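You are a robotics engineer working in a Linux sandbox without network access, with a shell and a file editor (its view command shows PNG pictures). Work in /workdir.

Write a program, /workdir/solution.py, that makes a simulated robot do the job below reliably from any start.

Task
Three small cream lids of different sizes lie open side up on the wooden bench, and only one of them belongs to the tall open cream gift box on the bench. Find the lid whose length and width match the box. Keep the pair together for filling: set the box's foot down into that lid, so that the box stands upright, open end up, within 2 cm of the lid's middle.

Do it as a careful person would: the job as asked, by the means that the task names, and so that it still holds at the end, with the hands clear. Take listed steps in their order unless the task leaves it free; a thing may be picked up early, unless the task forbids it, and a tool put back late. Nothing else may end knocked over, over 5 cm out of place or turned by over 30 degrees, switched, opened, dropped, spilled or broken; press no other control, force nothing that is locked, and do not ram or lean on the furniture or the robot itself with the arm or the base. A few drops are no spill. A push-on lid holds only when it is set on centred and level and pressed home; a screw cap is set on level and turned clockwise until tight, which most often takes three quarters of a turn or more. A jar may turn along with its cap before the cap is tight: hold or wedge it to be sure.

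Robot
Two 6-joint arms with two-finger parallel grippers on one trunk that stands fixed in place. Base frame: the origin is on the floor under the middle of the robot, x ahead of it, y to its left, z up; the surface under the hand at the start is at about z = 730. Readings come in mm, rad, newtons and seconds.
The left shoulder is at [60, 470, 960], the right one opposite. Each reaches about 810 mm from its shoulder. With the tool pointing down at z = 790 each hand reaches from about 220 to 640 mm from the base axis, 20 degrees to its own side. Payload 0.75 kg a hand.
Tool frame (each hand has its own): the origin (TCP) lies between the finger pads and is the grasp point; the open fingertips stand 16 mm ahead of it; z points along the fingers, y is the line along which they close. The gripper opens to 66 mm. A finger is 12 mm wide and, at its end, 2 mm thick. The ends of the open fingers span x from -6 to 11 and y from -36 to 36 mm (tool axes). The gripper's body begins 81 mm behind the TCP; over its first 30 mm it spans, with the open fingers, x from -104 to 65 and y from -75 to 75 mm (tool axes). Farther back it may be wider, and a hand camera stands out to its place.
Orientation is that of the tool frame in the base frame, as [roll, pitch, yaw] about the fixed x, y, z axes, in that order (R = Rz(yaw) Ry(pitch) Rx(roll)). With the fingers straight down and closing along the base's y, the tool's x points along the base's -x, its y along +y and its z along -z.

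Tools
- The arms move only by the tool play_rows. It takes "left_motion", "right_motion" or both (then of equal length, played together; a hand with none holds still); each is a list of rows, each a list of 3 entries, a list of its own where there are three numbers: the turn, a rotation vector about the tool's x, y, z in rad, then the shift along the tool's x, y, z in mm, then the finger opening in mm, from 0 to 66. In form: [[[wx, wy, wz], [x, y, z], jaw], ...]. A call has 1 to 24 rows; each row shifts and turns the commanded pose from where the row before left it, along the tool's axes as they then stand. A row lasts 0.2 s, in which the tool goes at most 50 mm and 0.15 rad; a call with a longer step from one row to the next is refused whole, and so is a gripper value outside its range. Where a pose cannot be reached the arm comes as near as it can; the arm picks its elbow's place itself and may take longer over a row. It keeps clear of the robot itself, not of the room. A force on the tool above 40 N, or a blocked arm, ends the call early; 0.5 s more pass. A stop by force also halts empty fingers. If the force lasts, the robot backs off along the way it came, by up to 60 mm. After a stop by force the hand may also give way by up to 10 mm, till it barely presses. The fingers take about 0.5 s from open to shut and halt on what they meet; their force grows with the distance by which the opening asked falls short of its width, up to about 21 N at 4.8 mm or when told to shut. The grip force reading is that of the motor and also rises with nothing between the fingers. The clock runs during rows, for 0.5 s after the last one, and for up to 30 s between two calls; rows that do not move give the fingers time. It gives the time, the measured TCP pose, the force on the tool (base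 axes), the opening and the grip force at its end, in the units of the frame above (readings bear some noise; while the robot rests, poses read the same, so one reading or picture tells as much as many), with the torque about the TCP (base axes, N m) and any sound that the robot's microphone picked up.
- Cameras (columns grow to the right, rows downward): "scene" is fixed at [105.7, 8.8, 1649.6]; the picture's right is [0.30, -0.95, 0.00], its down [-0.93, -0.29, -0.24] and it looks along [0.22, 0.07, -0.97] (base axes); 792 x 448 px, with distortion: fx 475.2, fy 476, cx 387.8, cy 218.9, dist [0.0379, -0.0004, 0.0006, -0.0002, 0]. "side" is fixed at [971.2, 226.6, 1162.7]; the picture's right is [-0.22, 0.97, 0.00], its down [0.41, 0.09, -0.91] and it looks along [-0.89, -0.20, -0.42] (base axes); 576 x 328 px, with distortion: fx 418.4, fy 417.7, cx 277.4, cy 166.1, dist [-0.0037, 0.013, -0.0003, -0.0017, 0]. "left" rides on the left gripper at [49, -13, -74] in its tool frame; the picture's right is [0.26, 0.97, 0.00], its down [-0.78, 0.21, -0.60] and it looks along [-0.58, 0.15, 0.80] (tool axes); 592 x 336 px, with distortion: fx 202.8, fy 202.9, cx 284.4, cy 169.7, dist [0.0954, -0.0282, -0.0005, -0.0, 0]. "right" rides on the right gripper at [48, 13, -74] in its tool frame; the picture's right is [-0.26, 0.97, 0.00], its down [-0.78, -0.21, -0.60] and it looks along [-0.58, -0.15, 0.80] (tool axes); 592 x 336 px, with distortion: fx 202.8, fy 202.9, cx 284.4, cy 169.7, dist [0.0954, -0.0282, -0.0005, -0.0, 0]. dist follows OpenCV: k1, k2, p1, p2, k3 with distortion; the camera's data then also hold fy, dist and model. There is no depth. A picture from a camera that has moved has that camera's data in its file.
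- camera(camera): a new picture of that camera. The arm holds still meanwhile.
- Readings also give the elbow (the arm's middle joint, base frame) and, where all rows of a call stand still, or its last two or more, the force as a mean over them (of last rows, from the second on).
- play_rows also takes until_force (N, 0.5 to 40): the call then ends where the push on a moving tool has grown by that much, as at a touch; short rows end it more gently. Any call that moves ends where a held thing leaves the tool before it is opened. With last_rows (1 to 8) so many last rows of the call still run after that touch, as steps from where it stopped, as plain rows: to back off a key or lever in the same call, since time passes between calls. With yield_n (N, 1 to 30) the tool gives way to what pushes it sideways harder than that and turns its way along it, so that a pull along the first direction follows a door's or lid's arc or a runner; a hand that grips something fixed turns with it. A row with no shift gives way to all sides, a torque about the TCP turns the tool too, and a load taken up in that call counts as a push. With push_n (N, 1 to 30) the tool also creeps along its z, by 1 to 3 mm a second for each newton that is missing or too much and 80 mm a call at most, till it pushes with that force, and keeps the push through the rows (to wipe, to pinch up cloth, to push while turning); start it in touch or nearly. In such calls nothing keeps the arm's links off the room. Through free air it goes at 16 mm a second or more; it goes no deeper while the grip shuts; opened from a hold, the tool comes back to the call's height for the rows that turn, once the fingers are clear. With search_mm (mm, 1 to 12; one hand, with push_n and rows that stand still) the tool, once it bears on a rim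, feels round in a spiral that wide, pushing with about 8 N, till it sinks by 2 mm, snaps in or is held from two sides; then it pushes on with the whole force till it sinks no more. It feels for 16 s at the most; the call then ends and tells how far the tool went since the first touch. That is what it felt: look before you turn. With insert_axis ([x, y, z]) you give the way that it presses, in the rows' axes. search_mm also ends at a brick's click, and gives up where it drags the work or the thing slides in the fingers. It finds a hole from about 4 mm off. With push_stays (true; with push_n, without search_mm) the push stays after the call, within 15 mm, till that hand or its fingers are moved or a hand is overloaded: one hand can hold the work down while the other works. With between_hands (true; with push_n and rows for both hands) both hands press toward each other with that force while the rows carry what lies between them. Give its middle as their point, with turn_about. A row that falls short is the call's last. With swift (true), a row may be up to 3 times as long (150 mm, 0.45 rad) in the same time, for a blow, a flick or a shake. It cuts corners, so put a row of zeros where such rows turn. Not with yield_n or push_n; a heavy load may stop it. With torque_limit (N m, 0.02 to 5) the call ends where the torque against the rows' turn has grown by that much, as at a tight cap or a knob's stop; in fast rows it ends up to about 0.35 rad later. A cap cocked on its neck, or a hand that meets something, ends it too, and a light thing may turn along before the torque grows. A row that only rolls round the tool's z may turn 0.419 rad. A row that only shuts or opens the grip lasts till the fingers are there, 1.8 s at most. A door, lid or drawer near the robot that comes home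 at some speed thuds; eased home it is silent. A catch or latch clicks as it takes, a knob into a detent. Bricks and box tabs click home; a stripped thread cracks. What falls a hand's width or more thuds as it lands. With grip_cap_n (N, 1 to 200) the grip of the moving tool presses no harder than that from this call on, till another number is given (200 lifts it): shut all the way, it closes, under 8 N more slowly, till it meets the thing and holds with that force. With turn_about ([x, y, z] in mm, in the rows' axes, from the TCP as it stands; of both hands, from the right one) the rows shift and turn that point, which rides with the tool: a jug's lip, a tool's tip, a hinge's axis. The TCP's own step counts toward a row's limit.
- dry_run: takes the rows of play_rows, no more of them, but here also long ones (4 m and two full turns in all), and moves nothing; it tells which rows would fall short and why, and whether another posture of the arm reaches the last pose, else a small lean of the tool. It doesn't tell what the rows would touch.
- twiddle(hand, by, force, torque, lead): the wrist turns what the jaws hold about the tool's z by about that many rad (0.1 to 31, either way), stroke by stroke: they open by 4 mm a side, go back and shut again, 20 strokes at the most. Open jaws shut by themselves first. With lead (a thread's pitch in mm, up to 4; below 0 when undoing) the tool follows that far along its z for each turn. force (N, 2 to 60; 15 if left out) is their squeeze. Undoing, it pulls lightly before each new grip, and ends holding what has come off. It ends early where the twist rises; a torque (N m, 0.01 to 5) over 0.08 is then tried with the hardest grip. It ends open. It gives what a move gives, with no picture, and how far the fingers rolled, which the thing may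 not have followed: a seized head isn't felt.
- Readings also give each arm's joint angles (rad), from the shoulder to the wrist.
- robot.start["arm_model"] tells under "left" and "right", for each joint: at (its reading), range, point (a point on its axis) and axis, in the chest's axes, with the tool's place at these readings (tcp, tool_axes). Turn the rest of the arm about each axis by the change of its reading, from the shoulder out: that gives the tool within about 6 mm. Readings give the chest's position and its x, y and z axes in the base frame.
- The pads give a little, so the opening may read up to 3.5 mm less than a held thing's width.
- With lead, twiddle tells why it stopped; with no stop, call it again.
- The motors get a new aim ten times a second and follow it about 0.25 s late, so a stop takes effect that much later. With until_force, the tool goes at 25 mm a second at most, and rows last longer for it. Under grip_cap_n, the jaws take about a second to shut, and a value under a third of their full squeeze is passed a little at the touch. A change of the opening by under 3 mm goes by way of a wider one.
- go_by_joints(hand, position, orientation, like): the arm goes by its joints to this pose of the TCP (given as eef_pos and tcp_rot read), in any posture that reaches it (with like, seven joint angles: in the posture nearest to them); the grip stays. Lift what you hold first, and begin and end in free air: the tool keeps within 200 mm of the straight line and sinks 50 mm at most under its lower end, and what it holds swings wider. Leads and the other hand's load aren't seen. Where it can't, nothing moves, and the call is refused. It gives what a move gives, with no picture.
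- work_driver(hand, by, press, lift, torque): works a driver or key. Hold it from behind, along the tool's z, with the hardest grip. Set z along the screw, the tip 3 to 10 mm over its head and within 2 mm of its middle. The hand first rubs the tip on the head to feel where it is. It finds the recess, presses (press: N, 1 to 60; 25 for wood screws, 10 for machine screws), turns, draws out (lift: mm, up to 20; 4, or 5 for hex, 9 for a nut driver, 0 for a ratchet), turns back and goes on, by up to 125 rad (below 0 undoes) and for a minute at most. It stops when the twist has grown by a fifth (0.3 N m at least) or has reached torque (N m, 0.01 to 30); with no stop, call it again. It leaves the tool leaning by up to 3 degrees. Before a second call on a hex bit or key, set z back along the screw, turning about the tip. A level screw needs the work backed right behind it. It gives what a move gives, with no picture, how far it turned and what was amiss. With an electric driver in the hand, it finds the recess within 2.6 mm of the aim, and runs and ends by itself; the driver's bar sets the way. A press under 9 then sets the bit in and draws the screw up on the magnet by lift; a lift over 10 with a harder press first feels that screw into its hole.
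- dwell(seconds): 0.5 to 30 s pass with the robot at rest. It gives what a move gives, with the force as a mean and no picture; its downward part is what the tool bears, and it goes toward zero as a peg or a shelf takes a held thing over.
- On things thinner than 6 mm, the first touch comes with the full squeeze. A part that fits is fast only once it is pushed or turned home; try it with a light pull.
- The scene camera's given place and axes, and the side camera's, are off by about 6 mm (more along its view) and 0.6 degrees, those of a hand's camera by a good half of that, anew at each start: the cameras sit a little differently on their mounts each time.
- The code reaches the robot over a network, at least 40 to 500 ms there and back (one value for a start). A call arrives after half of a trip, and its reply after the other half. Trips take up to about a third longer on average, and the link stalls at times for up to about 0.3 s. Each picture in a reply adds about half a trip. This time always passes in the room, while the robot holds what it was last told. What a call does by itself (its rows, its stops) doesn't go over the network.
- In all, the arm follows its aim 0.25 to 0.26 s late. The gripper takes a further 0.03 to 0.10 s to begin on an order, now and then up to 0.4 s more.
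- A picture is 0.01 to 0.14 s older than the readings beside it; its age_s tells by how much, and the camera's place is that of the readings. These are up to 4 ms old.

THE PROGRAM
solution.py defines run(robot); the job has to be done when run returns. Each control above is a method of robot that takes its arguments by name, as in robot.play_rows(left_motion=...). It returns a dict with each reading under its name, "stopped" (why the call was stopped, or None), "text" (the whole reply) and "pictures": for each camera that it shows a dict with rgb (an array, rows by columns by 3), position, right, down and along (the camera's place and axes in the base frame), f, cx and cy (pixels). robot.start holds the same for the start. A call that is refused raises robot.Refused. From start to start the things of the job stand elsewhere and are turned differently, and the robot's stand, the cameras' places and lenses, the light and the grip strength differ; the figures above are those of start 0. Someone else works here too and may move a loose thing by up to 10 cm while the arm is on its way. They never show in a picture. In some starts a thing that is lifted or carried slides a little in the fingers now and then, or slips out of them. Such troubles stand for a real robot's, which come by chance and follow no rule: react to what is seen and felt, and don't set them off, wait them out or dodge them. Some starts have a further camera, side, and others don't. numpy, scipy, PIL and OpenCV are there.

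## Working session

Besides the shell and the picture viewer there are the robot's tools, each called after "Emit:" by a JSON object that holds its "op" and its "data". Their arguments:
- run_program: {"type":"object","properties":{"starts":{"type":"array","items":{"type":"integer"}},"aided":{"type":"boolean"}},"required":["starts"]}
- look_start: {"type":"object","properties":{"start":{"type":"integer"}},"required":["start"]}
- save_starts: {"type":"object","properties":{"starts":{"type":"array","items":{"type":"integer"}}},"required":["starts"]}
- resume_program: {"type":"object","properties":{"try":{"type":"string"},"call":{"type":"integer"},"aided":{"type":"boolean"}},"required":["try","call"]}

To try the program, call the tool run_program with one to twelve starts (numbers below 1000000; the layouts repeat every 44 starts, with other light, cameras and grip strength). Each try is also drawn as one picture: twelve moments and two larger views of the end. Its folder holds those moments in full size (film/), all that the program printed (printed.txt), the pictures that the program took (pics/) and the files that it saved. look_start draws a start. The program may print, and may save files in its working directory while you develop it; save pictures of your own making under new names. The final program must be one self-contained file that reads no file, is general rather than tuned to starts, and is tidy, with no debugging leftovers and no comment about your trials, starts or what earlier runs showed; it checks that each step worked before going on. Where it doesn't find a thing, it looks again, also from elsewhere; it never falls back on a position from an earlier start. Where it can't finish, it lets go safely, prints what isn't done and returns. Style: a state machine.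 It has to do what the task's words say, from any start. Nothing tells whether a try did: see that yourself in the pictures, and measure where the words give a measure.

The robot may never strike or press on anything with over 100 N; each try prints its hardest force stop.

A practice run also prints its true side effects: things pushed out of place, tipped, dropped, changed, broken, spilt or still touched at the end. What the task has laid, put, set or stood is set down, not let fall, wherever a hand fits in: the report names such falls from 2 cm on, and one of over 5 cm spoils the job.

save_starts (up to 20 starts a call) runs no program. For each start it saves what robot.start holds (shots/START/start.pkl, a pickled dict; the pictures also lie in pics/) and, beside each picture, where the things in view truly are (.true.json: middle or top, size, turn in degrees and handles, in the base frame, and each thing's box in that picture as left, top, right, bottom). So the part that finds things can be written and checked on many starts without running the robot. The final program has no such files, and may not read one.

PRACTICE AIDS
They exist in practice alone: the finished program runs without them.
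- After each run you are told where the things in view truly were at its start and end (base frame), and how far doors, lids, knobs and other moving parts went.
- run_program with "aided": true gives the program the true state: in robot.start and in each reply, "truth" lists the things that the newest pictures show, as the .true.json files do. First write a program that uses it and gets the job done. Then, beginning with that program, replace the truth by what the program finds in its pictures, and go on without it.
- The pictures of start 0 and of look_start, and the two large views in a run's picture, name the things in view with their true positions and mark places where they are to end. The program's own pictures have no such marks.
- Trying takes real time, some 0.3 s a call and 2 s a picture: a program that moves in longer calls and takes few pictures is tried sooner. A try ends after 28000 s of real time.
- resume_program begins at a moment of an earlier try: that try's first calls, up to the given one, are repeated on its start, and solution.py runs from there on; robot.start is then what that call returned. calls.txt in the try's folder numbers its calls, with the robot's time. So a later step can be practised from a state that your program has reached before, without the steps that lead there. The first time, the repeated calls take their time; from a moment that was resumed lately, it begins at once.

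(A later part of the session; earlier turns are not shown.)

```bash
cd /workdir && ls && wc -l src/*.py && cat build.sh sm.sh devtail.py
```

```text
__pycache__
build.sh
common.py
dbg.py
devtail.py
edit.py
ev.py
ev2.py
jl.py
kin.py
lag.py
pics
reach.py
runs
shots
show.py
sm.sh
solution.py
src
src_011
src_012
start0
stops.py
t16.py
t_det.py
t_fit.py
t_held.py
t_look.py
t_plan.py
t_tip.py
t_tip2.py
v
zoom.py
   96 src/a_head.py
  118 src/b_vision.py
  199 src/c_fit.py
  227 src/d_arm.py
  150 src/e_plan.py
  331 src/f_job.py
 1121 total
#!/bin/bash
cd /workdir; cat src/*.py > solution.py; [ "$1" = final ] || cat devtail.py >> solution.py; python3 -c "import ast;ast.parse(open('solution.py').read())"
#!/bin/bash
# compact summary of runs: sm.sh 012
for d in /workdir/runs/$1*; do echo "== $(basename $d) $(grep -m1 'plan [lr]' $d/out.txt | cut -c9-36) $(grep 'in hand' $d/out.txt | tail -1 | cut -c4-62)"; grep -E "ERR|triangulate|  seat |STOPPED|HEARD|False|STATE.* [a-z]{3} " $d/out.txt | cut -c4-120 | sed 's/ call [0-9]*//' | tr -s ' ' | awk '/^triang/{t=t" m"$3"/"$5; next} {print $0 t; t=""}'; done

# ======================= DEV LOGGING =======================
import sys, pickle, time, io
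sys.path.insert(0,'/workdir')
import dbg
np.set_printoptions(precision=1,suppress=True,linewidth=200)
_S=globals(); _LOG=[]; _IMS=[0]; _state=['']; _n=[0]; _T=[None,None]; _OUT=[]; _depth=[0]
def _p(*a):
    b=io.StringIO(); print(*a,file=b); _OUT.append(b.getvalue())
def _logged(fn):
    def g(view,size,guess,pivot,spread,blocker=None,*a,**k):
        _depth[0]+=1; f=fn(view,size,guess,pivot,spread,blocker,*a,**k); _depth[0]-=1
        if _depth[0]: return f
        C=f.pose@inv(guess); c=guess[:3,3]
        _p(f"   fit#{_IMS[0]} {'box' if size[2]>50 else 'lid'} sup {f.support:.2f} n {f.pieces:.0f} d",apply(C,c)-c,rotvec(C[:3,:3])/DEG)
        _LOG.append(dict(kind='fit',fn=fn.__name__,state=_state[0],rgb=(view.rgb-15).astype(np.uint8),view={k:v for k,v in view.__dict__.items() if k!='rgb'},pose=view.pose.copy(),args=(size,guess,pivot,spread,blocker,a,k),fit=tuple(f),call=_n[0]))
        try:
            im=dbg.overlay(_S,view,[(size,guess,blocker,(255,0,0)),(size,f.pose,blocker,(0,0,255))],pad=30).copy()
            cv2.putText(im,f'{_IMS[0]} {_state[0]} {f.support:.2f}',(5,22),0,0.8,(0,255,0),2)
            cv2.imwrite(f'fit{_IMS[0]:02d}.jpg',im)
        except Exception: cv2.imwrite(f'fit{_IMS[0]:02d}.jpg',(view.rgb-15).astype(np.uint8)[:,:,::-1])
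        _IMS[0]+=1
        return f
    return g
_sh=search_held
def search_held(v,size,g,pv,sp,bl=None): return _sh(v,g,sp)
_sh2=_logged(search_held)
search_held=lambda v,g,sp:_sh2(v,BOX,g,np.zeros(3),sp)
search_box=_logged(search_box); fit_box=_logged(fit_box)
class _Robot:
    def __init__(s,r):
        s.r=r; s.start=r.start; s.Refused=r.Refused
        _LOG.append(dict(kind='start',call=0,state='',reply={a:b for a,b in r.start.items() if a!='pictures'})); _p('   cameras',list(r.start['pictures']))
    def __getattr__(s,name):
        f=getattr(s.r,name)
        def g(**k):
            r=f(**k); _n[0]+=1
            _LOG.append(dict(kind=name,state=_state[0],args=k,call=_n[0],reply={a:b for a,b in r.items() if a not in('pictures',)}))
            if name=='camera' and k['camera'] in('scene','side'): _LOG[-1]['picture']=r['pictures'][k['camera']]
            if r.get('stopped'): _p('   STOPPED call',_n[0],name,r['stopped'])
            if r.get('heard'): _p('   HEARD call',_n[0],r['heard'])
            if name=='camera' and 'truth' in r:
                t={x['name'][10:]:x for x in r['truth'] if x['name'].startswith('wide')}
                u=' '.join(f"{a} {np.array(x['centre']).astype(int)} {x['yaw']:.0f} t{x['tilt']} f{x['foot_top_z'][0]-730:.0f};" for a,x in t.items())
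                if u!=_T[1]: _p('   truth@%d'%_n[0],u)
                _T[:]=t,u
            return r
        return g
def _wrap(name,after):
    if not hasattr(Job,name): return
    f=getattr(Job,name)
    def g(self,*a,**k):
        r=f(self,*a,**k); after(self,r,*a); return r
    g.__name__=name; setattr(Job,name,g)
def _rel(self,what):
    if self.tool is None: _p('  ',what); return
    H=self.held(); D=inv(self.lid)@H; e=Rotation.from_matrix(D[:3,:3]).as_euler('xyz')/DEG; t=_T[0]; err=''
    if what.startswith(('measure','track')) and t and len(t)==2: err='ERR %s'%(apply(H,(0,0,56.5))-apply(self.lid,(0,0,11))-(np.array(t['box']['centre'])-t['box lid']['centre']))
    c=apply(D,foot_corner(self.corner)); _p('  ',what,'call',_n[0],'inset',LID[:2]/2-BOARD-c[:2]*self.corner,'depth %.1f'%(LID[2]-c[2]),'rpy',e,err)
for _k in ('measure','lead_to','seat'): _wrap(_k,lambda s,r,*a,k=_k:_rel(s,f'{k} {getattr(r,"__name__",r)}'))
_tri=triangulate
def triangulate(a,b):
    r=_tri(a,b); _p('   triangulate miss %.1f angle %.0f'%(r[1],np.arccos(a[1]@b[1])/DEG)); return r
_wrap('sight_pair',lambda s,r,*a:_p('   sight',r[1]*100,'eye dist',round(norm((s.watcher.pose@s.watcher.mount)[:3,3]-s.lid[:3,3]))))
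_wrap('see_held',lambda s,r:_p('   in hand',r,s.tool[:3,3]-s.grasp.tool[:3,3],rotvec(s.tool[:3,:3]@s.grasp.tool[:3,:3].T)/DEG,'width',s.holder.width))
_wrap('sight_box',lambda s,r,*a:_p('   sight',r,'off grasp',(inv(s.box)@s.holder.pose)[:3,3]-s.grasp.tool[:3,3],'err',s.holder.error[:3,3],rotvec(s.holder.error[:3,:3])/DEG))
_wrap('plan',lambda s,r:s.grasp and _p('   plan',s.holder.side,'width',s.grasp.width,'lean',round(np.arccos(-s.grasp.tool[2,2])/DEG),s.grasp.tool[:3,3],'box',s.box[:2,3],round(yaw_of(s.box)/DEG),'lid',s.lid[:2,3],round(yaw_of(s.lid)/DEG)))
def _st(name):
    f=getattr(Job,name)
    def g(self):
        _state[0]=name; _p('STATE',name,'call',_n[0],'' if self.trouble==_st.last else self.trouble); _st.last=self.trouble; _st.seq.append(name); return f(self)
    g.__name__=name; setattr(Job,name,g)
_st.last=None; _st.seq=[]
import inspect
for _k in [k for k in list(Job.__dict__) if k in 'survey plan approach pick carry tilt measure enter seat release verify withdraw lift_out lost put_back recover give_up raise_box stand_up'.split()]: _st(_k)
_run=run
def run(robot):
    try: _run(_Robot(robot))
    finally:
        pickle.dump(_LOG,open('log.pkl','wb')); open('out.txt','w').write(''.join(_OUT)); print(' '.join(_st.seq))
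```

```bash
cd /workdir && cat src/a_head.py src/b_vision.py
```

```text
"""Stand the tall gift box in the lid that matches it.

The box and the lids are found by their cream rims. One hand carries the box,
the camera of the other hand watches its foot, and the foot goes into the lid
corner first. Lengths are in mm, angles in rad, poses are 4 x 4 matrices.
"""
from collections import Counter, namedtuple
from contextlib import suppress
from itertools import product

import cv2
import numpy as np
from scipy.spatial.transform import Rotation

BENCH_Z = 730.0
BOX = np.array([89.0, 44.0, 113.0])     # the gift box: length, width, height
LID_EXCESS = 6.0                        # a lid is this much longer and wider than its box
LID = np.array([BOX[0] + LID_EXCESS, BOX[1] + LID_EXCESS, 22.0])
BOARD = 2.0                             # thickness of the card
UP = np.array([0.0, 0.0, 1.0])
DEG = np.pi / 180
inv = np.linalg.inv
norm = np.linalg.norm


# ------------------------------------------------------------------ geometry

def rot(vector):
    return Rotation.from_rotvec(vector).as_matrix()


def rotvec(matrix):
    return Rotation.from_matrix(matrix).as_rotvec()


def rx(a):
    return np.array([[1, 0, 0], [0, np.cos(a), -np.sin(a)], [0, np.sin(a), np.cos(a)]])


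def ry(a):
    return np.array([[np.cos(a), 0, np.sin(a)], [0, 1, 0], [-np.sin(a), 0, np.cos(a)]])


def rz(a):
    return np.array([[np.cos(a), -np.sin(a), 0], [np.sin(a), np.cos(a), 0], [0, 0, 1]])


def unit(v):
    return v / (norm(v, axis=-1, keepdims=True) + 1e-12)


def frame(rotation=np.eye(3), position=(0, 0, 0)):
    pose = np.eye(4)
    pose[:3, :3], pose[:3, 3] = rotation, position
    return pose


def shift(x, y, z):
    return frame(position=(x, y, z))


def apply(pose, points):
    return np.asarray(points, float) @ pose[:3, :3].T + pose[:3, 3]


def turn_about(pivot, rotation):
    return frame(rotation, pivot - rotation @ pivot)


def on_bench(x, y, yaw):
    return frame(rz(yaw), (x, y, BENCH_Z))


def yaw_of(pose):
    return np.arctan2(pose[1, 0], pose[0, 0])


def tilt_of(pose):
    return np.arccos(np.clip(pose[2, 2], -1, 1))


def gap(a, b):
    """Distance and angle between two poses."""
    return norm(a[:3, 3] - b[:3, 3]), norm(rotvec(a[:3, :3].T @ b[:3, :3]))


def blend(a, b, t):
    turn = rotvec(a[:3, :3].T @ b[:3, :3])
    return frame(a[:3, :3] @ rot(t * turn), (1 - t) * a[:3, 3] + t * b[:3, 3])


def facing_like(pose, other):
    """Of the two poses that a half turn makes alike, the one nearer to `other`."""
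    return pose if pose[:3, 0] @ other[:3, 0] >= 0 else pose @ frame(rz(np.pi))


# -------------------------------------------------------------------- vision

class View:
    """A picture with its camera."""

    def __init__(self, picture):
        axes = np.column_stack([picture[k] for k in ("right", "down", "along")])
        self.pose = frame(rot(rotvec(axes)), picture["position"])
        self.focal = np.array([picture["f"], picture.get("fy", picture["f"])])
        self.centre = np.array([picture["cx"], picture["cy"]])
        self.dist = picture.get("dist", np.zeros(5))
        self.rgb = np.asarray(picture["rgb"], np.float32) + 15
        self.size = np.array(self.rgb.shape[1::-1])
        self.black = 0.36 * np.percentile(self.rgb[..., 0], 85)     # the robot is darker than this

    @property
    def eye(self):
        return self.pose[:3, 3]

    def project(self, points):
        """Pixels of base-frame points; those out of the lens's field get negative ones."""
        p = (points - self.eye) @ self.pose[:3, :3]
        depth = np.maximum(p[..., 2], 1e-3)
        x, y = p[..., 0] / depth, p[..., 1] / depth
        k1, k2, p1, p2, k3 = self.dist
        r2 = x * x + y * y
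        radial = 1 + r2 * (k1 + r2 * (k2 + r2 * k3))
        xy = np.stack([x * radial + 2 * p1 * x * y + p2 * (r2 + 2 * x * x),
                       y * radial + p1 * (r2 + 2 * y * y) + 2 * p2 * x * y], -1)
        return np.where(r2[..., None] < 3.2, xy * self.focal + self.centre, -99.0)

    def shows(self, pixels, margin=0):
        return np.all((pixels >= margin) & (pixels <= self.size - 1 - margin), axis=-1)

    def sample(self, pixels):
        return cv2.remap(self.rgb, pixels.astype(np.float32), None, cv2.INTER_LINEAR,
                         borderMode=cv2.BORDER_REPLICATE)


# A rectangular rim, as it would be if it lay at the height of a lid's rim.
Rim = namedtuple("Rim", "middle yaw length width score shade")
MAP_STEP, MAP_REACH, MAP_MIDDLE = 1.5, 450.0, np.array([470.0, 0.0])


def map_points(turn, cells):
    """Base-frame points of cells (column, row) of a map of the bench that is turned by `turn`."""
    xy = (cells * MAP_STEP - MAP_REACH) @ rz(turn)[:2, :2].T + MAP_MIDDLE
    return np.concatenate([xy, np.full(xy.shape[:-1] + (1,), BENCH_Z + LID[2])], -1)


def ridges(brightness, span):
    """How clearly (0 to 1) a thin bright line runs along the row through each cell."""
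    smooth = cv2.blur(brightness, (5, 1))
    rise, fall = (smooth - np.roll(smooth, s, 0) for s in (span, -span))
    strength = 0.25 * np.maximum(rise, fall).clip(0, 0.3) + np.minimum(rise, fall).clip(-0.05)
    return cv2.dilate(np.clip((strength - 0.02) / 0.1, 0, 1), np.ones((3, 1)))


def rectangles(along, across, arm=12, smallest=16, largest=115):
    """Rectangles (score, left, top, right, bottom) whose four sides lie on ridges."""
    def corners(sx, sy):
        a = cv2.blur(along, (arm, 1), anchor=(0 if sx > 0 else arm - 1, 0))
        b = cv2.blur(across, (1, arm), anchor=(0, 0 if sy > 0 else arm - 1))
        both = cv2.GaussianBlur(a * b, (0, 0), 0.8)
        return np.argwhere((both > 0.15) & (both == cv2.dilate(both, np.ones((5, 5)))))[:, ::-1]

    rows, columns = np.cumsum(along, 1), np.cumsum(across, 0)
    found = []
    for sy in (1, -1):
        first, second = corners(1, sy), corners(-1, -sy)
        span = (second[None] - first[:, None]) * (1, sy)
        i, j = np.nonzero(np.all((span >= smallest) & (span <= largest), -1))
        (x0, y0), (x1, y1) = np.minimum(first[i], second[j]).T, np.maximum(first[i], second[j]).T
        sides = np.array([(rows[y, x1] - rows[y, x0]) / (x1 - x0) for y in (y0, y1)]
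                         + [(columns[y1, x] - columns[y0, x]) / (y1 - y0) for x in (x0, x1)])
        score = 0.7 * sides.mean(0) + 0.3 * sides.min(0)
        found += [r for r in zip(score, x0, y0, x1, y1) if r[0] > 0.45]
    return found


def find_rims(view):
    """The rims in a picture that have grey card inside and wood around them."""
    n = int(2 * MAP_REACH / MAP_STEP)
    cells = np.stack(np.meshgrid(np.arange(n), np.arange(n)), -1).astype(float)
    flat = np.log(view.sample(view.project(map_points(0, cells))))
    pixel = (view.eye[2] - BENCH_Z) / view.focal[0]
    span = int(np.clip(round(1.8 * pixel / MAP_STEP), 2, 4))
    found = []
    for turn in np.arange(0, 90, 2.5) * DEG:
        matrix = cv2.getRotationMatrix2D((n / 2, n / 2), turn / DEG, 1)
        image = cv2.warpAffine(flat, matrix, (n, n), borderMode=cv2.BORDER_REPLICATE)
        bright, warmth = image[..., 1].copy(), image[..., 0] - image[..., 2]
        for score, x0, y0, x1, y1 in rectangles(ridges(bright, span), ridges(bright.T, span).T):
            if min(x0, y0) < 10:
                continue
            inside = np.s_[y0 + 3:y1 - 2, x0 + 3:x1 - 2]
            around = np.s_[y0 - 10:y1 + 11, x0 - 10:x1 + 11]
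            if np.percentile(warmth[around], 80) - np.percentile(warmth[inside], 85) < 0.15:
                continue
            rim = np.median(bright[[y0, y1], x0:x1])
            size = np.array([x1 - x0, y1 - y0]) * MAP_STEP + BOARD
            middle = map_points(turn, np.array([x0 + x1, y0 + y1]) / 2)[:2]
            found.append(Rim(middle, turn + (size[1] > size[0]) * np.pi / 2, size.max(), size.min(),
                             score, rim - np.percentile(bright[inside], 35)))
    rims = []
    for rim in sorted(found, key=lambda r: -r.score):
        if all(norm(rim.middle - r.middle) + abs(rim.length - r.length) / 2 > 12 for r in rims):
            rims.append(rim)
    return rims


def raised(view, rim, height):
    """The pose and the length and width of a thing of this height that has this rim."""
    scale = (view.eye[2] - BENCH_Z - height) / (view.eye[2] - BENCH_Z - LID[2])
    middle = view.eye[:2] + scale * (rim.middle - view.eye[:2])
    return on_bench(*middle, rim.yaw), scale * np.array([rim.length, rim.width])
```

```bash
cd /workdir && cat src/c_fit.py src/d_arm.py
```

```text
# The pose of an open box, how much of its visible outline the picture bears
# out (0 to 1), on how many short pieces of edge, and the pose's 6 x 6 covariance.
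Fit = namedtuple("Fit", "pose support pieces covariance")
PIECE = 7.0     # length in pixels of a piece of edge


def hidden_by(pose, size, eye, points, margin=2.0):
    """Which points lie in or behind a box, seen from `eye`."""
    start = apply(inv(pose), eye) - (0, 0, size[2] / 2)
    way = (points - eye) @ pose[:3, :3] + 1e-9
    low, high = (-size / 2 - margin - start) / way, (size / 2 + margin - start) / way
    enter, leave = np.minimum(low, high).max(1), np.maximum(low, high).min(1)
    return (enter < leave) & (enter < 1) & (leave > 0)


def outline(view, size, pose, blocker=None):
    """Visible pieces of an open box's edges.

    Gives their middles in the box's frame, their normals in the picture (on the
    rim, towards the opening) and their widths in pixels (0 for a plain edge).
    """
    eye = apply(inv(pose), view.eye)
    feet = np.array([[1, -1, 0], [1, 1, 0], [-1, 1, 0], [-1, -1, 0]]) * size / 2
    normals = np.array([[1, 0, 0], [0, 1, 0], [-1, 0, 0], [0, -1, 0]])
    facing = [unit(eye - (feet[i] + feet[(i + 1) % 4]) / 2) @ normals[i] for i in range(4)]
    top, edges = size[2] * UP, []
    for i in range(4):
        a, b, inward = feet[i], feet[(i + 1) % 4], -normals[i] * BOARD / 2
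        if eye[2] > size[2]:
            edges.append((a + top + inward, b + top + inward, inward))
        elif facing[i] > 0:
            edges.append((a + top, b + top, 0 * UP))
        if facing[i] > 0.08:
            edges.append((a, b, 0 * UP))
        if max(facing[i], facing[i - 1]) > 0.08:
            edges.append((a, a + top, 0 * UP))
    pieces = [np.zeros((0, 9))]
    for a, b, inward in edges:
        ends = view.project(apply(pose, [a, b]))
        count = int(np.clip(norm(ends[1] - ends[0]) / PIECE - 0.4, 0, 24))
        for t in (np.arange(count) + 0.7) / (count + 0.4):
            pieces.append([np.r_[a + t * (b - a), unit(b - a), inward]])
    points, way, inward = np.split(np.concatenate(pieces), 3, axis=1)
    pixels = view.project(apply(pose, points))
    across = unit(view.project(apply(pose, points + way)) - pixels)[:, ::-1] * (1, -1)
    width = 2 * np.sum((view.project(apply(pose, points + inward)) - pixels) * across, 1)
    across[width < 0] *= -1
    width = np.where(abs(width) > 0.5, abs(width), 0)
    seen = view.shows(pixels, 5)
    if blocker is not None:
        seen &= ~hidden_by(*blocker, view.eye, apply(pose, points))
    return points[seen], across[seen], width[seen]


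def edge_offsets(view, pixels, across, width, reach):
    """How far along its normal the picture has each piece, how clearly, and if it is unhidden."""
    steps = np.arange(-reach, reach + 0.01, 0.25)
    along = across[:, ::-1] * (1, -1)

    def colours(side):
        line = pixels[:, None] + (steps + side[:, None])[..., None] * across[:, None]
        return np.mean([view.sample(line + t * along[:, None]) for t in np.arange(-3, 4)], 0)

    half = np.maximum(width / 2, 0.7)
    outer, outer_rim, inner_rim, inner = (colours(s) for s in
                                          (-half - 0.7, 0.7 - half, half - 0.7, half + 0.7))
    level = (outer + outer_rim + inner_rim + inner).mean(1, keepdims=True) / 4
    rise, fall = (outer_rim - outer) / level, (inner_rim - inner) / level
    rim = rise @ (0, 0.7, 0.3) + fall @ (0.7, 0.6, -0.3)
    change = (inner - outer) / level
    step = np.hypot(change[..., 1], 1.5 * (change[..., 0] - change[..., 2]))
    lit = np.where(width[:, None] > 0, outer_rim[..., 0], np.minimum(outer, inner)[..., 0]) > view.black
    strength = np.where(width[:, None] > 0, rim, 0.6 * step)
    peak = np.zeros_like(lit)
    peak[:, 1:-1] = (strength[:, 1:-1] >= strength[:, :-2]) & (strength[:, 1:-1] > strength[:, 2:])
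    merit = peak * lit * np.sqrt(strength.clip(0, 0.3)) * np.exp(-0.5 * (steps / reach) ** 2)
    rows, best = np.arange(len(pixels)), merit.argmax(1).clip(1, len(steps) - 2)
    before, at, after = (strength[rows, best + k] for k in (-1, 0, 1))
    offset = steps[best] + np.clip(0.125 * (before - after) / (before - 2 * at + after - 1e-9), -0.2, 0.2)
    clarity = np.clip((at - 0.015) / 0.05, 0, 1) * (merit.max(1) > 0)
    return offset, clarity, lit[:, len(steps) // 2] | (clarity > 0)


def fit_box(view, size, guess, pivot, spread, blocker=None, start=None, reaches=(4, 3, 2, 1.5)):
    """Fits an open box to the picture's edges, beginning at `start`.

    `spread` tells how far it may differ from `guess`: three turns about `pivot`, three shifts.
    """
    def pose_at(x):
        return shift(*x[3:]) @ turn_about(pivot, rot(x[:3])) @ guess

    change = (guess if start is None else start) @ inv(guess)
    x = np.r_[rotvec(change[:3, :3]), apply(change, pivot) - pivot]
    prior = np.diag(1 / np.asarray(spread, float) ** 2)
    for reach in reaches:
        points, across, width = outline(view, size, pose_at(x), blocker)
        if len(points) < 8:
            return Fit(guess, 0.0, 0, inv(prior))
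        pixels = view.project(apply(pose_at(x), points))
        offset, clarity, unhidden = edge_offsets(view, pixels, across, width, reach)

        def miss(y):
            return np.sum((view.project(apply(pose_at(y), points)) - pixels) * across, 1) - offset

        slope = np.column_stack([(miss(x + 1e-4 * e) + offset) / 1e-4 for e in np.eye(6)])
        for scale in (reach / 2, reach / 3, reach / 4):
            residual = miss(x)
            weight = clarity / (1 + (residual / scale) ** 2) ** 2 / 0.3 ** 2
            normal = slope.T @ (weight[:, None] * slope) + prior
            x = x - np.linalg.solve(normal, slope.T @ (weight * residual) + prior @ x)
    matched = np.sum(clarity * np.exp(-0.5 * (miss(x) / 0.6) ** 2))
    return Fit(pose_at(x), matched / max(unhidden.sum(), 1), matched, inv(normal))


def edge_maps(view):
    """For eight directions of the normal: how clearly (0 to 1) there is an edge near each pixel."""
    log = np.log(cv2.GaussianBlur(view.rgb, (0, 0), 0.7))
    image = np.dstack([log[..., 1], 1.5 * (log[..., 0] - log[..., 2])])
    lit = cv2.dilate(view.rgb[..., 0], np.ones((3, 3))) > view.black
    x, y = np.meshgrid(np.arange(-5, 6), np.arange(-5, 6))
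    maps = []
    for angle in np.arange(8) * np.pi / 8:
        n, t = x * np.cos(angle) + y * np.sin(angle), y * np.cos(angle) - x * np.sin(angle)
        kernel = n * np.exp(-n ** 2 / 1.2 - t ** 2 / 12)
        maps.append(norm(cv2.filter2D(image, -1, kernel / np.sum(kernel * n)), axis=-1))
    maps = np.array(maps)
    maps = np.clip((maps - 0.3 * maps.max(0) - 0.008) / 0.03, 0, 1) * lit
    return np.array([cv2.GaussianBlur(m, (0, 0), 1.0) for m in maps])


def search_box(view, size, guess, pivot, spread, blocker=None, sweep=9 * DEG):
    """As fit_box, for a box that may show up to `sweep` off the guessed line of sight."""
    points, across, _ = outline(view, size, guess, blocker)
    if len(points) < 8:
        return Fit(guess, 0.0, 0, np.diag(np.square(spread)))
    maps = edge_maps(view)
    direction = np.round(np.arctan2(across[:, 1], across[:, 0]) / (np.pi / 8)).astype(int) % 8
    middle = apply(guess, points.mean(0))
    sight = unit(middle - view.eye)
    sideways = unit(np.cross(sight, view.pose[:3, 1]))
    angles = np.arange(-sweep, sweep, 1.5 / view.focal[0])
    grid = np.array(list(product(angles, angles)))
    swings = rot(grid @ np.array([sideways, np.cross(sight, sideways)]))
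    trials = []
    for roll, nearer in product(np.array([-5, 0, 5]) * DEG, (-0.06, 0, 0.06)):
        pose = shift(*nearer * (view.eye - middle)) @ turn_about(middle, rot(roll * sight)) @ guess
        rays = apply(pose, points) - view.eye
        pixels = view.project(rays @ swings.transpose(0, 2, 1) + view.eye)
        u, v = np.round(pixels).clip(0, view.size - 1).astype(int).transpose(2, 0, 1)
        score = (maps[direction, v, u] * view.shows(pixels)).mean(1)
        score = score.reshape(len(angles), -1).astype(np.float32)
        for i in np.flatnonzero(score == cv2.dilate(score, np.ones((5, 5)))):
            trials.append((score.flat[i], i, pose))
    trials.sort(key=lambda trial: -trial[0])
    fits = [fit_box(view, size, guess, pivot, spread, blocker,
                    turn_about(view.eye, swings[i]) @ pose, reaches=(6, 4, 3, 2, 1.5))
            for _, i, pose in trials[:10]]
    return max(fits, key=lambda fit: fit.support * np.sqrt(fit.pieces))


def search_held(view, guess, spread):
    """As fit_box, in the tool's frame, for a box that may have slid and turned between the pads."""
    def fit(start, reaches):
        return fit_box(view, BOX, guess, np.zeros(3), spread, None, start, reaches)

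    def merit(result):
        return result.support * np.sqrt(result.pieces)

    stayed = fit(guess, (6, 4, 3, 2, 1.5))
    if stayed.support > 0.68:
        return stayed
    starts = [frame(ry(turn * DEG)) @ guess @ shift(0, 0, -drop)
              for turn, drop in product(range(-20, 21, 5), range(-3, 25, 3))]
    rough = sorted((fit(start, (20, 12, 7, 4)) for start in starts), key=merit, reverse=True)
    return max([stayed] + [fit(result.pose, (4, 3, 2, 1.5)) for result in rough[:8]], key=merit)


# A fingertip's outline in the tool frame, from the finger's inner face, and the
# shifts by which a hand's camera may sit off its given place.
FINGER = np.array([[13.9, 13.4, -9.6], [9.3, 0, 16.1], [-0.8, 0, 15.6], [-8.0, 1.3, -9.6]])
MOUNT_SHIFTS = np.array(list(product(np.arange(-11, 11.1, 1.0), repeat=3)))


def finger_votes(view, tool, opening):
    """For each shift of the camera: how well the fingertips' dark outline then fits the picture."""
    votes = np.zeros(len(MOUNT_SHIFTS))
    for side in (1, -1):
        corners = (FINGER + (0, opening / 2, 0)) * (1, side, 1)
        pixels = view.project(apply(tool, corners))
        for i in range(3):
            outward = unit(pixels[i + 1] - pixels[i])[::-1] * (1, -1)
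            outward *= np.sign(outward @ (pixels[i] - pixels.mean(0)))
            edge = np.linspace(corners[i], corners[i + 1], 9)[1:-1]
            edge = view.project(apply(tool, edge - MOUNT_SHIFTS[:, None]))
            inside, outside, beyond = (view.sample(edge + d * outward)[..., 0] for d in (-1.2, 1.2, 3))
            votes += np.mean((outside - inside) / (beyond + 10) * (inside < 1.3 * view.black), 1)
    return votes


# ---------------------------------------------------------------------- arms

UPPER_ARM, FOREARM, HAND = 306.0, 300.0, 200.0
TOOL_AXES = np.array([[0.0, 0, 1], [0, 1, 0], [-1, 0, 0]])
# Joints: base, shoulder (from upright), elbow (from straight), forearm roll, wrist bend, hand roll.
JOINT_LOW = np.array([-3.05, -1.6, 0.0, -3.05, 0.15, -3.05])
JOINT_HIGH = np.array([3.05, 1.417, 2.9, 3.05, 2.19, 3.05])
# How far a joint's aim has to lead it while its angle grows or shrinks, with the arm stretched out.
LEAD_GROWING = np.array([1, 9, 10, 2, 1, 2]) / 1000
LEAD_SHRINKING = np.array([-1, -35, -6, -2, -8, -2]) / 1000
SHOULDER = {"left": np.array([60.0, 470, 960]), "right": np.array([60.0, -470, 960])}
PARKED = np.array([0.0, -0.35, 1.9, 0, 1.5, 0])
STRAIGHT = 0.65          # with the elbow bent less, friction can read as a great force along the arm
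OPEN, AJAR = 66.0, 8.0
GRIP_FORCE = 11.0       # N; the full squeeze would crush the box
# Balls (x, y, z, radius in the tool frame) that enclose a hand with open fingers.
HAND_BALLS = np.array([[0, 36, 2, 15], [0, -36, 2, 15], [0, 46, -32, 24], [0, -46, -32, 24],
                       [0, 56, -68, 30], [0, -56, -68, 30], [0, 66, -105, 36], [0, -66, -105, 36],
                       [0, 0, -110, 45], [0, 0, -160, 45], [-84, 0, -104, 42], [-42, 0, -125, 35],
                       [49, 0, -78, 30]], float)


def tool_pose(side, q):
    upper = rz(q[0]) @ ry(q[1] - np.pi / 2)
    fore = upper @ ry(q[2])
    hand = fore @ rx(q[3]) @ ry(q[4]) @ rx(q[5])
    return frame(hand @ TOOL_AXES,
                 SHOULDER[side] + UPPER_ARM * upper[:, 0] + FOREARM * fore[:, 0] + HAND * hand[:, 0])


def wrist_from_shoulder(side, pose):
    return pose[:3, 3] - HAND * pose[:3, 2] - SHOULDER[side]


def joints_for(side, pose):
    """Joint angles (elbow up) for a pose; the arm is all but straight where that is too far."""
    w = wrist_from_shoulder(side, pose)
    elbow = np.arccos(np.clip((w @ w - UPPER_ARM ** 2 - FOREARM ** 2) / (2 * UPPER_ARM * FOREARM), -1, 0.985))
    base = np.arctan2(w[1], w[0])
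    shoulder = (np.arctan2(np.hypot(w[0], w[1]), w[2])
                - np.arctan2(FOREARM * np.sin(elbow), UPPER_ARM + FOREARM * np.cos(elbow)))
    m = (rz(base) @ ry(shoulder + elbow - np.pi / 2)).T @ pose[:3, :3] @ TOOL_AXES.T
    return np.array([base, shoulder, elbow, np.arctan2(m[1, 0], -m[2, 0]),
                     np.arccos(np.clip(m[0, 0], -1, 1)), np.arctan2(m[0, 1], m[0, 2])])


def raised_shoulder(q):
    return q - (0, 0.2, 0, 0, 0, 0)


def leeway(side, poses):
    """About how many mm the arm stays from its limits along these poses; below 0 it fails."""
    q = np.array([joints_for(side, pose) for pose in poses])
    reach = UPPER_ARM + FOREARM - max(norm(wrist_from_shoulder(side, pose)) for pose in poses)
    return min(reach, 150 * np.min(q - JOINT_LOW), 250 * np.min(JOINT_HIGH - q))


def arm_balls(side, q):
    pose = tool_pose(side, q)
    elbow = SHOULDER[side] + UPPER_ARM * (rz(q[0]) @ ry(q[1]))[:, 2]
    links = np.linspace(elbow, pose[:3, 3] - HAND * pose[:3, 2], 7)
    return np.r_[np.c_[apply(pose, HAND_BALLS[:, :3]), HAND_BALLS[:, 3]], np.c_[links, np.full(7, 45.0)]]


def box_balls(pose):
    return np.c_[apply(pose, list(product((-25, 25), (0,), (15, 55, 95)))), np.full(6, 34.0)]


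def clearance(a, b):
    return np.min(norm(a[:, None, :3] - b[None, :, :3], axis=-1) - a[:, None, 3] - b[None, :, 3])


def lowest(balls):
    return np.min(balls[:, 2] - balls[:, 3])


def line(a, b, step=20.0):
    """Poses along the straight way from a to b, without a."""
    distance, angle = gap(a, b)
    count = int(np.ceil(max(distance, 250 * angle, 1e-6) / step))
    return [blend(a, b, t) for t in np.arange(1, count + 1) / count]


class Interrupted(Exception):
    """The robot ended a move early."""


class Arm:
    """One arm. Poses given to it are true ones: it allows for what its readings are known to be off."""

    def __init__(self, robot, side, both):
        self.robot, self.side, self.both = robot, side, both
        self.take(robot.start)
        self.aim = self.read
        self.jaw = OPEN
        self.error = np.eye(4)      # of the readings: a turn about the tool's origin and a shift
        self.trim = np.zeros(6)
        self.growing = np.ones(6, bool)
        self.mount = inv(self.read) @ View(robot.start["pictures"][side]).pose
        self.mount_votes = -0.002 * np.sum(MOUNT_SHIFTS ** 2, 1)

    def take(self, reply):
        self.read = frame(Rotation.from_euler("xyz", reply[self.side + "_tcp_rot"]).as_matrix(),
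                          reply[self.side + "_eef_pos"])
        self.width = reply[self.side + "_grip_width"]

    @property
    def pose(self):
        return frame(self.error[:3, :3] @ self.read[:3, :3], self.read[:3, 3] + self.error[:3, 3])

    @property
    def joints(self):
        return joints_for(self.side, self.read)

    def as_read(self, pose):
        return frame(self.error[:3, :3].T @ pose[:3, :3], pose[:3, 3] - self.error[:3, 3])

    def joints_at(self, pose):
        return joints_for(self.side, self.as_read(pose))

    def correct(self, change):
        """Takes note that the hand truly is at `change` @ its supposed pose."""
        true = change @ self.pose
        self.error = frame(true[:3, :3] @ self.read[:3, :3].T, true[:3, 3] - self.read[:3, 3])

    def look(self, at_fingers=False):
        """A picture from the hand's camera; the open fingers in it can tell how that sits on the hand."""
        view = View(self.robot.camera(camera=self.side)["pictures"][self.side])
        self.read = view.pose @ inv(self.mount)
        if at_fingers:
            self.mount_votes += finger_votes(view, self.read, self.width)
        view.pose = self.pose @ shift(*MOUNT_SHIFTS[self.mount_votes.argmax()]) @ self.mount
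        return view

    def play(self, aims, **options):
        """Sends aims for the tool, one row each. Raises Interrupted if the robot stops early."""
        steps = [a for pair in zip([self.aim] + aims, aims) for a in line(*pair, step=35.0)]
        for first in range(0, len(steps), 24):
            rows, aim = [], self.aim
            for goal in steps[first:first + 24]:
                step, aim = inv(aim) @ goal, goal
                rows.append([rotvec(step[:3, :3]).tolist(), step[:3, 3].tolist(), float(self.jaw)])
            reply = self.robot.play_rows(**{self.side + "_motion": rows}, **options)
            self.take(reply)
            self.aim = aim
            if reply["stopped"]:
                self.aim_anew(reply)
                raise Interrupted(f"the {self.side} arm stopped: {reply['stopped']}")

    def aim_anew(self, reply):
        """After a stop it is unknown where the aims are: sets both to where the tools are."""
        for side in self.both:
            with suppress(self.robot.Refused):
                reply = self.robot.go_by_joints(hand=side, position=reply[side + "_eef_pos"],
                                                orientation=reply[side + "_tcp_rot"],
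                                                like=reply[side + "_joint angles"])
        for arm in self.both.values():
            arm.take(reply)
            arm.aim, arm.trim = arm.read, np.zeros(6)

    def follow(self, path, tries=4):
        """Follows joint angles, aiming each joint ahead by what its friction holds it back."""
        aims, last = [], self.joints
        for q in path:
            moves = abs(q - last) > 0.004
            self.growing, last = np.where(moves, q > last, self.growing), np.where(moves, q, last)
            shrinking = LEAD_SHRINKING.copy()
            shrinking[1] *= norm(wrist_from_shoulder(self.side, tool_pose(self.side, q))[:2]) / 540
            aims.append(tool_pose(self.side, q + self.trim + np.where(self.growing, LEAD_GROWING, shrinking)))
        try:
            self.play(aims)
        except Interrupted as stop:
            if tries == 1 or "force" not in str(stop) or self.joints[2] > STRAIGHT:
                raise
            self.follow(path[np.argmin(norm(path - self.joints, axis=1)):], tries - 1)

    def swing(self, goal):
        """Goes to joint angles, all joints together."""
        count = int(np.ceil(abs(goal - self.joints).max() / 0.06)) + 1
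        self.trim = np.zeros(6)
        self.follow(np.linspace(self.joints, goal, count + 1)[1:])

    def glide(self, *goals, step=20.0):
        """Goes in straight lines through the goals, `step` mm a row."""
        goals = [self.as_read(goal) for goal in goals]
        poses = [p for pair in zip([self.read] + goals, goals) for p in line(*pair, step)]
        self.follow([joints_for(self.side, pose) for pose in poses])

    def take_up(self, target, share):
        """Aims beyond by a share of what the soft joints have left of the way to the target."""
        self.trim = np.clip(self.trim + share * (target - self.joints), -0.03, 0.03)

    def settle(self, goal, tolerance=2.0, step=20.0):
        """Glides to the goal and corrects until the readings agree with it."""
        self.glide(goal, step=step)
        target = self.joints_at(goal)
        for _ in range(4):
            distance, angle = gap(self.pose, goal)
            if max(distance, 100 * angle) < tolerance:
                break
            self.take_up(target, 0.5)
            self.follow([target])

    def ease(self, goals, point, step, free=False):
        """Takes a point that rides with the tool along straight lines, never raising the shoulder.

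        The shoulder sticks when it turns back, so the tool rather tips outward about the point.
        With `free` nothing is touched on the way, and what is left of it goes into the trim.
        """
        goals = [pose @ shift(*point) for pose in [self.read] + [self.as_read(goal) for goal in goals]]
        path = [self.joints]
        for pose in (p for pair in zip(goals, goals[1:]) for p in line(*pair, step)):
            axis = unit(np.cross(UP, pose[:3, 3] - SHOULDER[self.side]))
            for tip in np.arange(0, 4, 0.1) * DEG:
                q = joints_for(self.side, turn_about(pose[:3, 3], rot(tip * axis)) @ pose @ shift(*-point))
                if q[1] >= path[-1][1]:
                    break
            path.append(q)
        self.follow(path[1:])
        if free:
            self.take_up(path[-1], 0.5)

    def grip(self, opening):
        self.jaw = opening
        self.play([self.aim] * 4, grip_cap_n=GRIP_FORCE)
```

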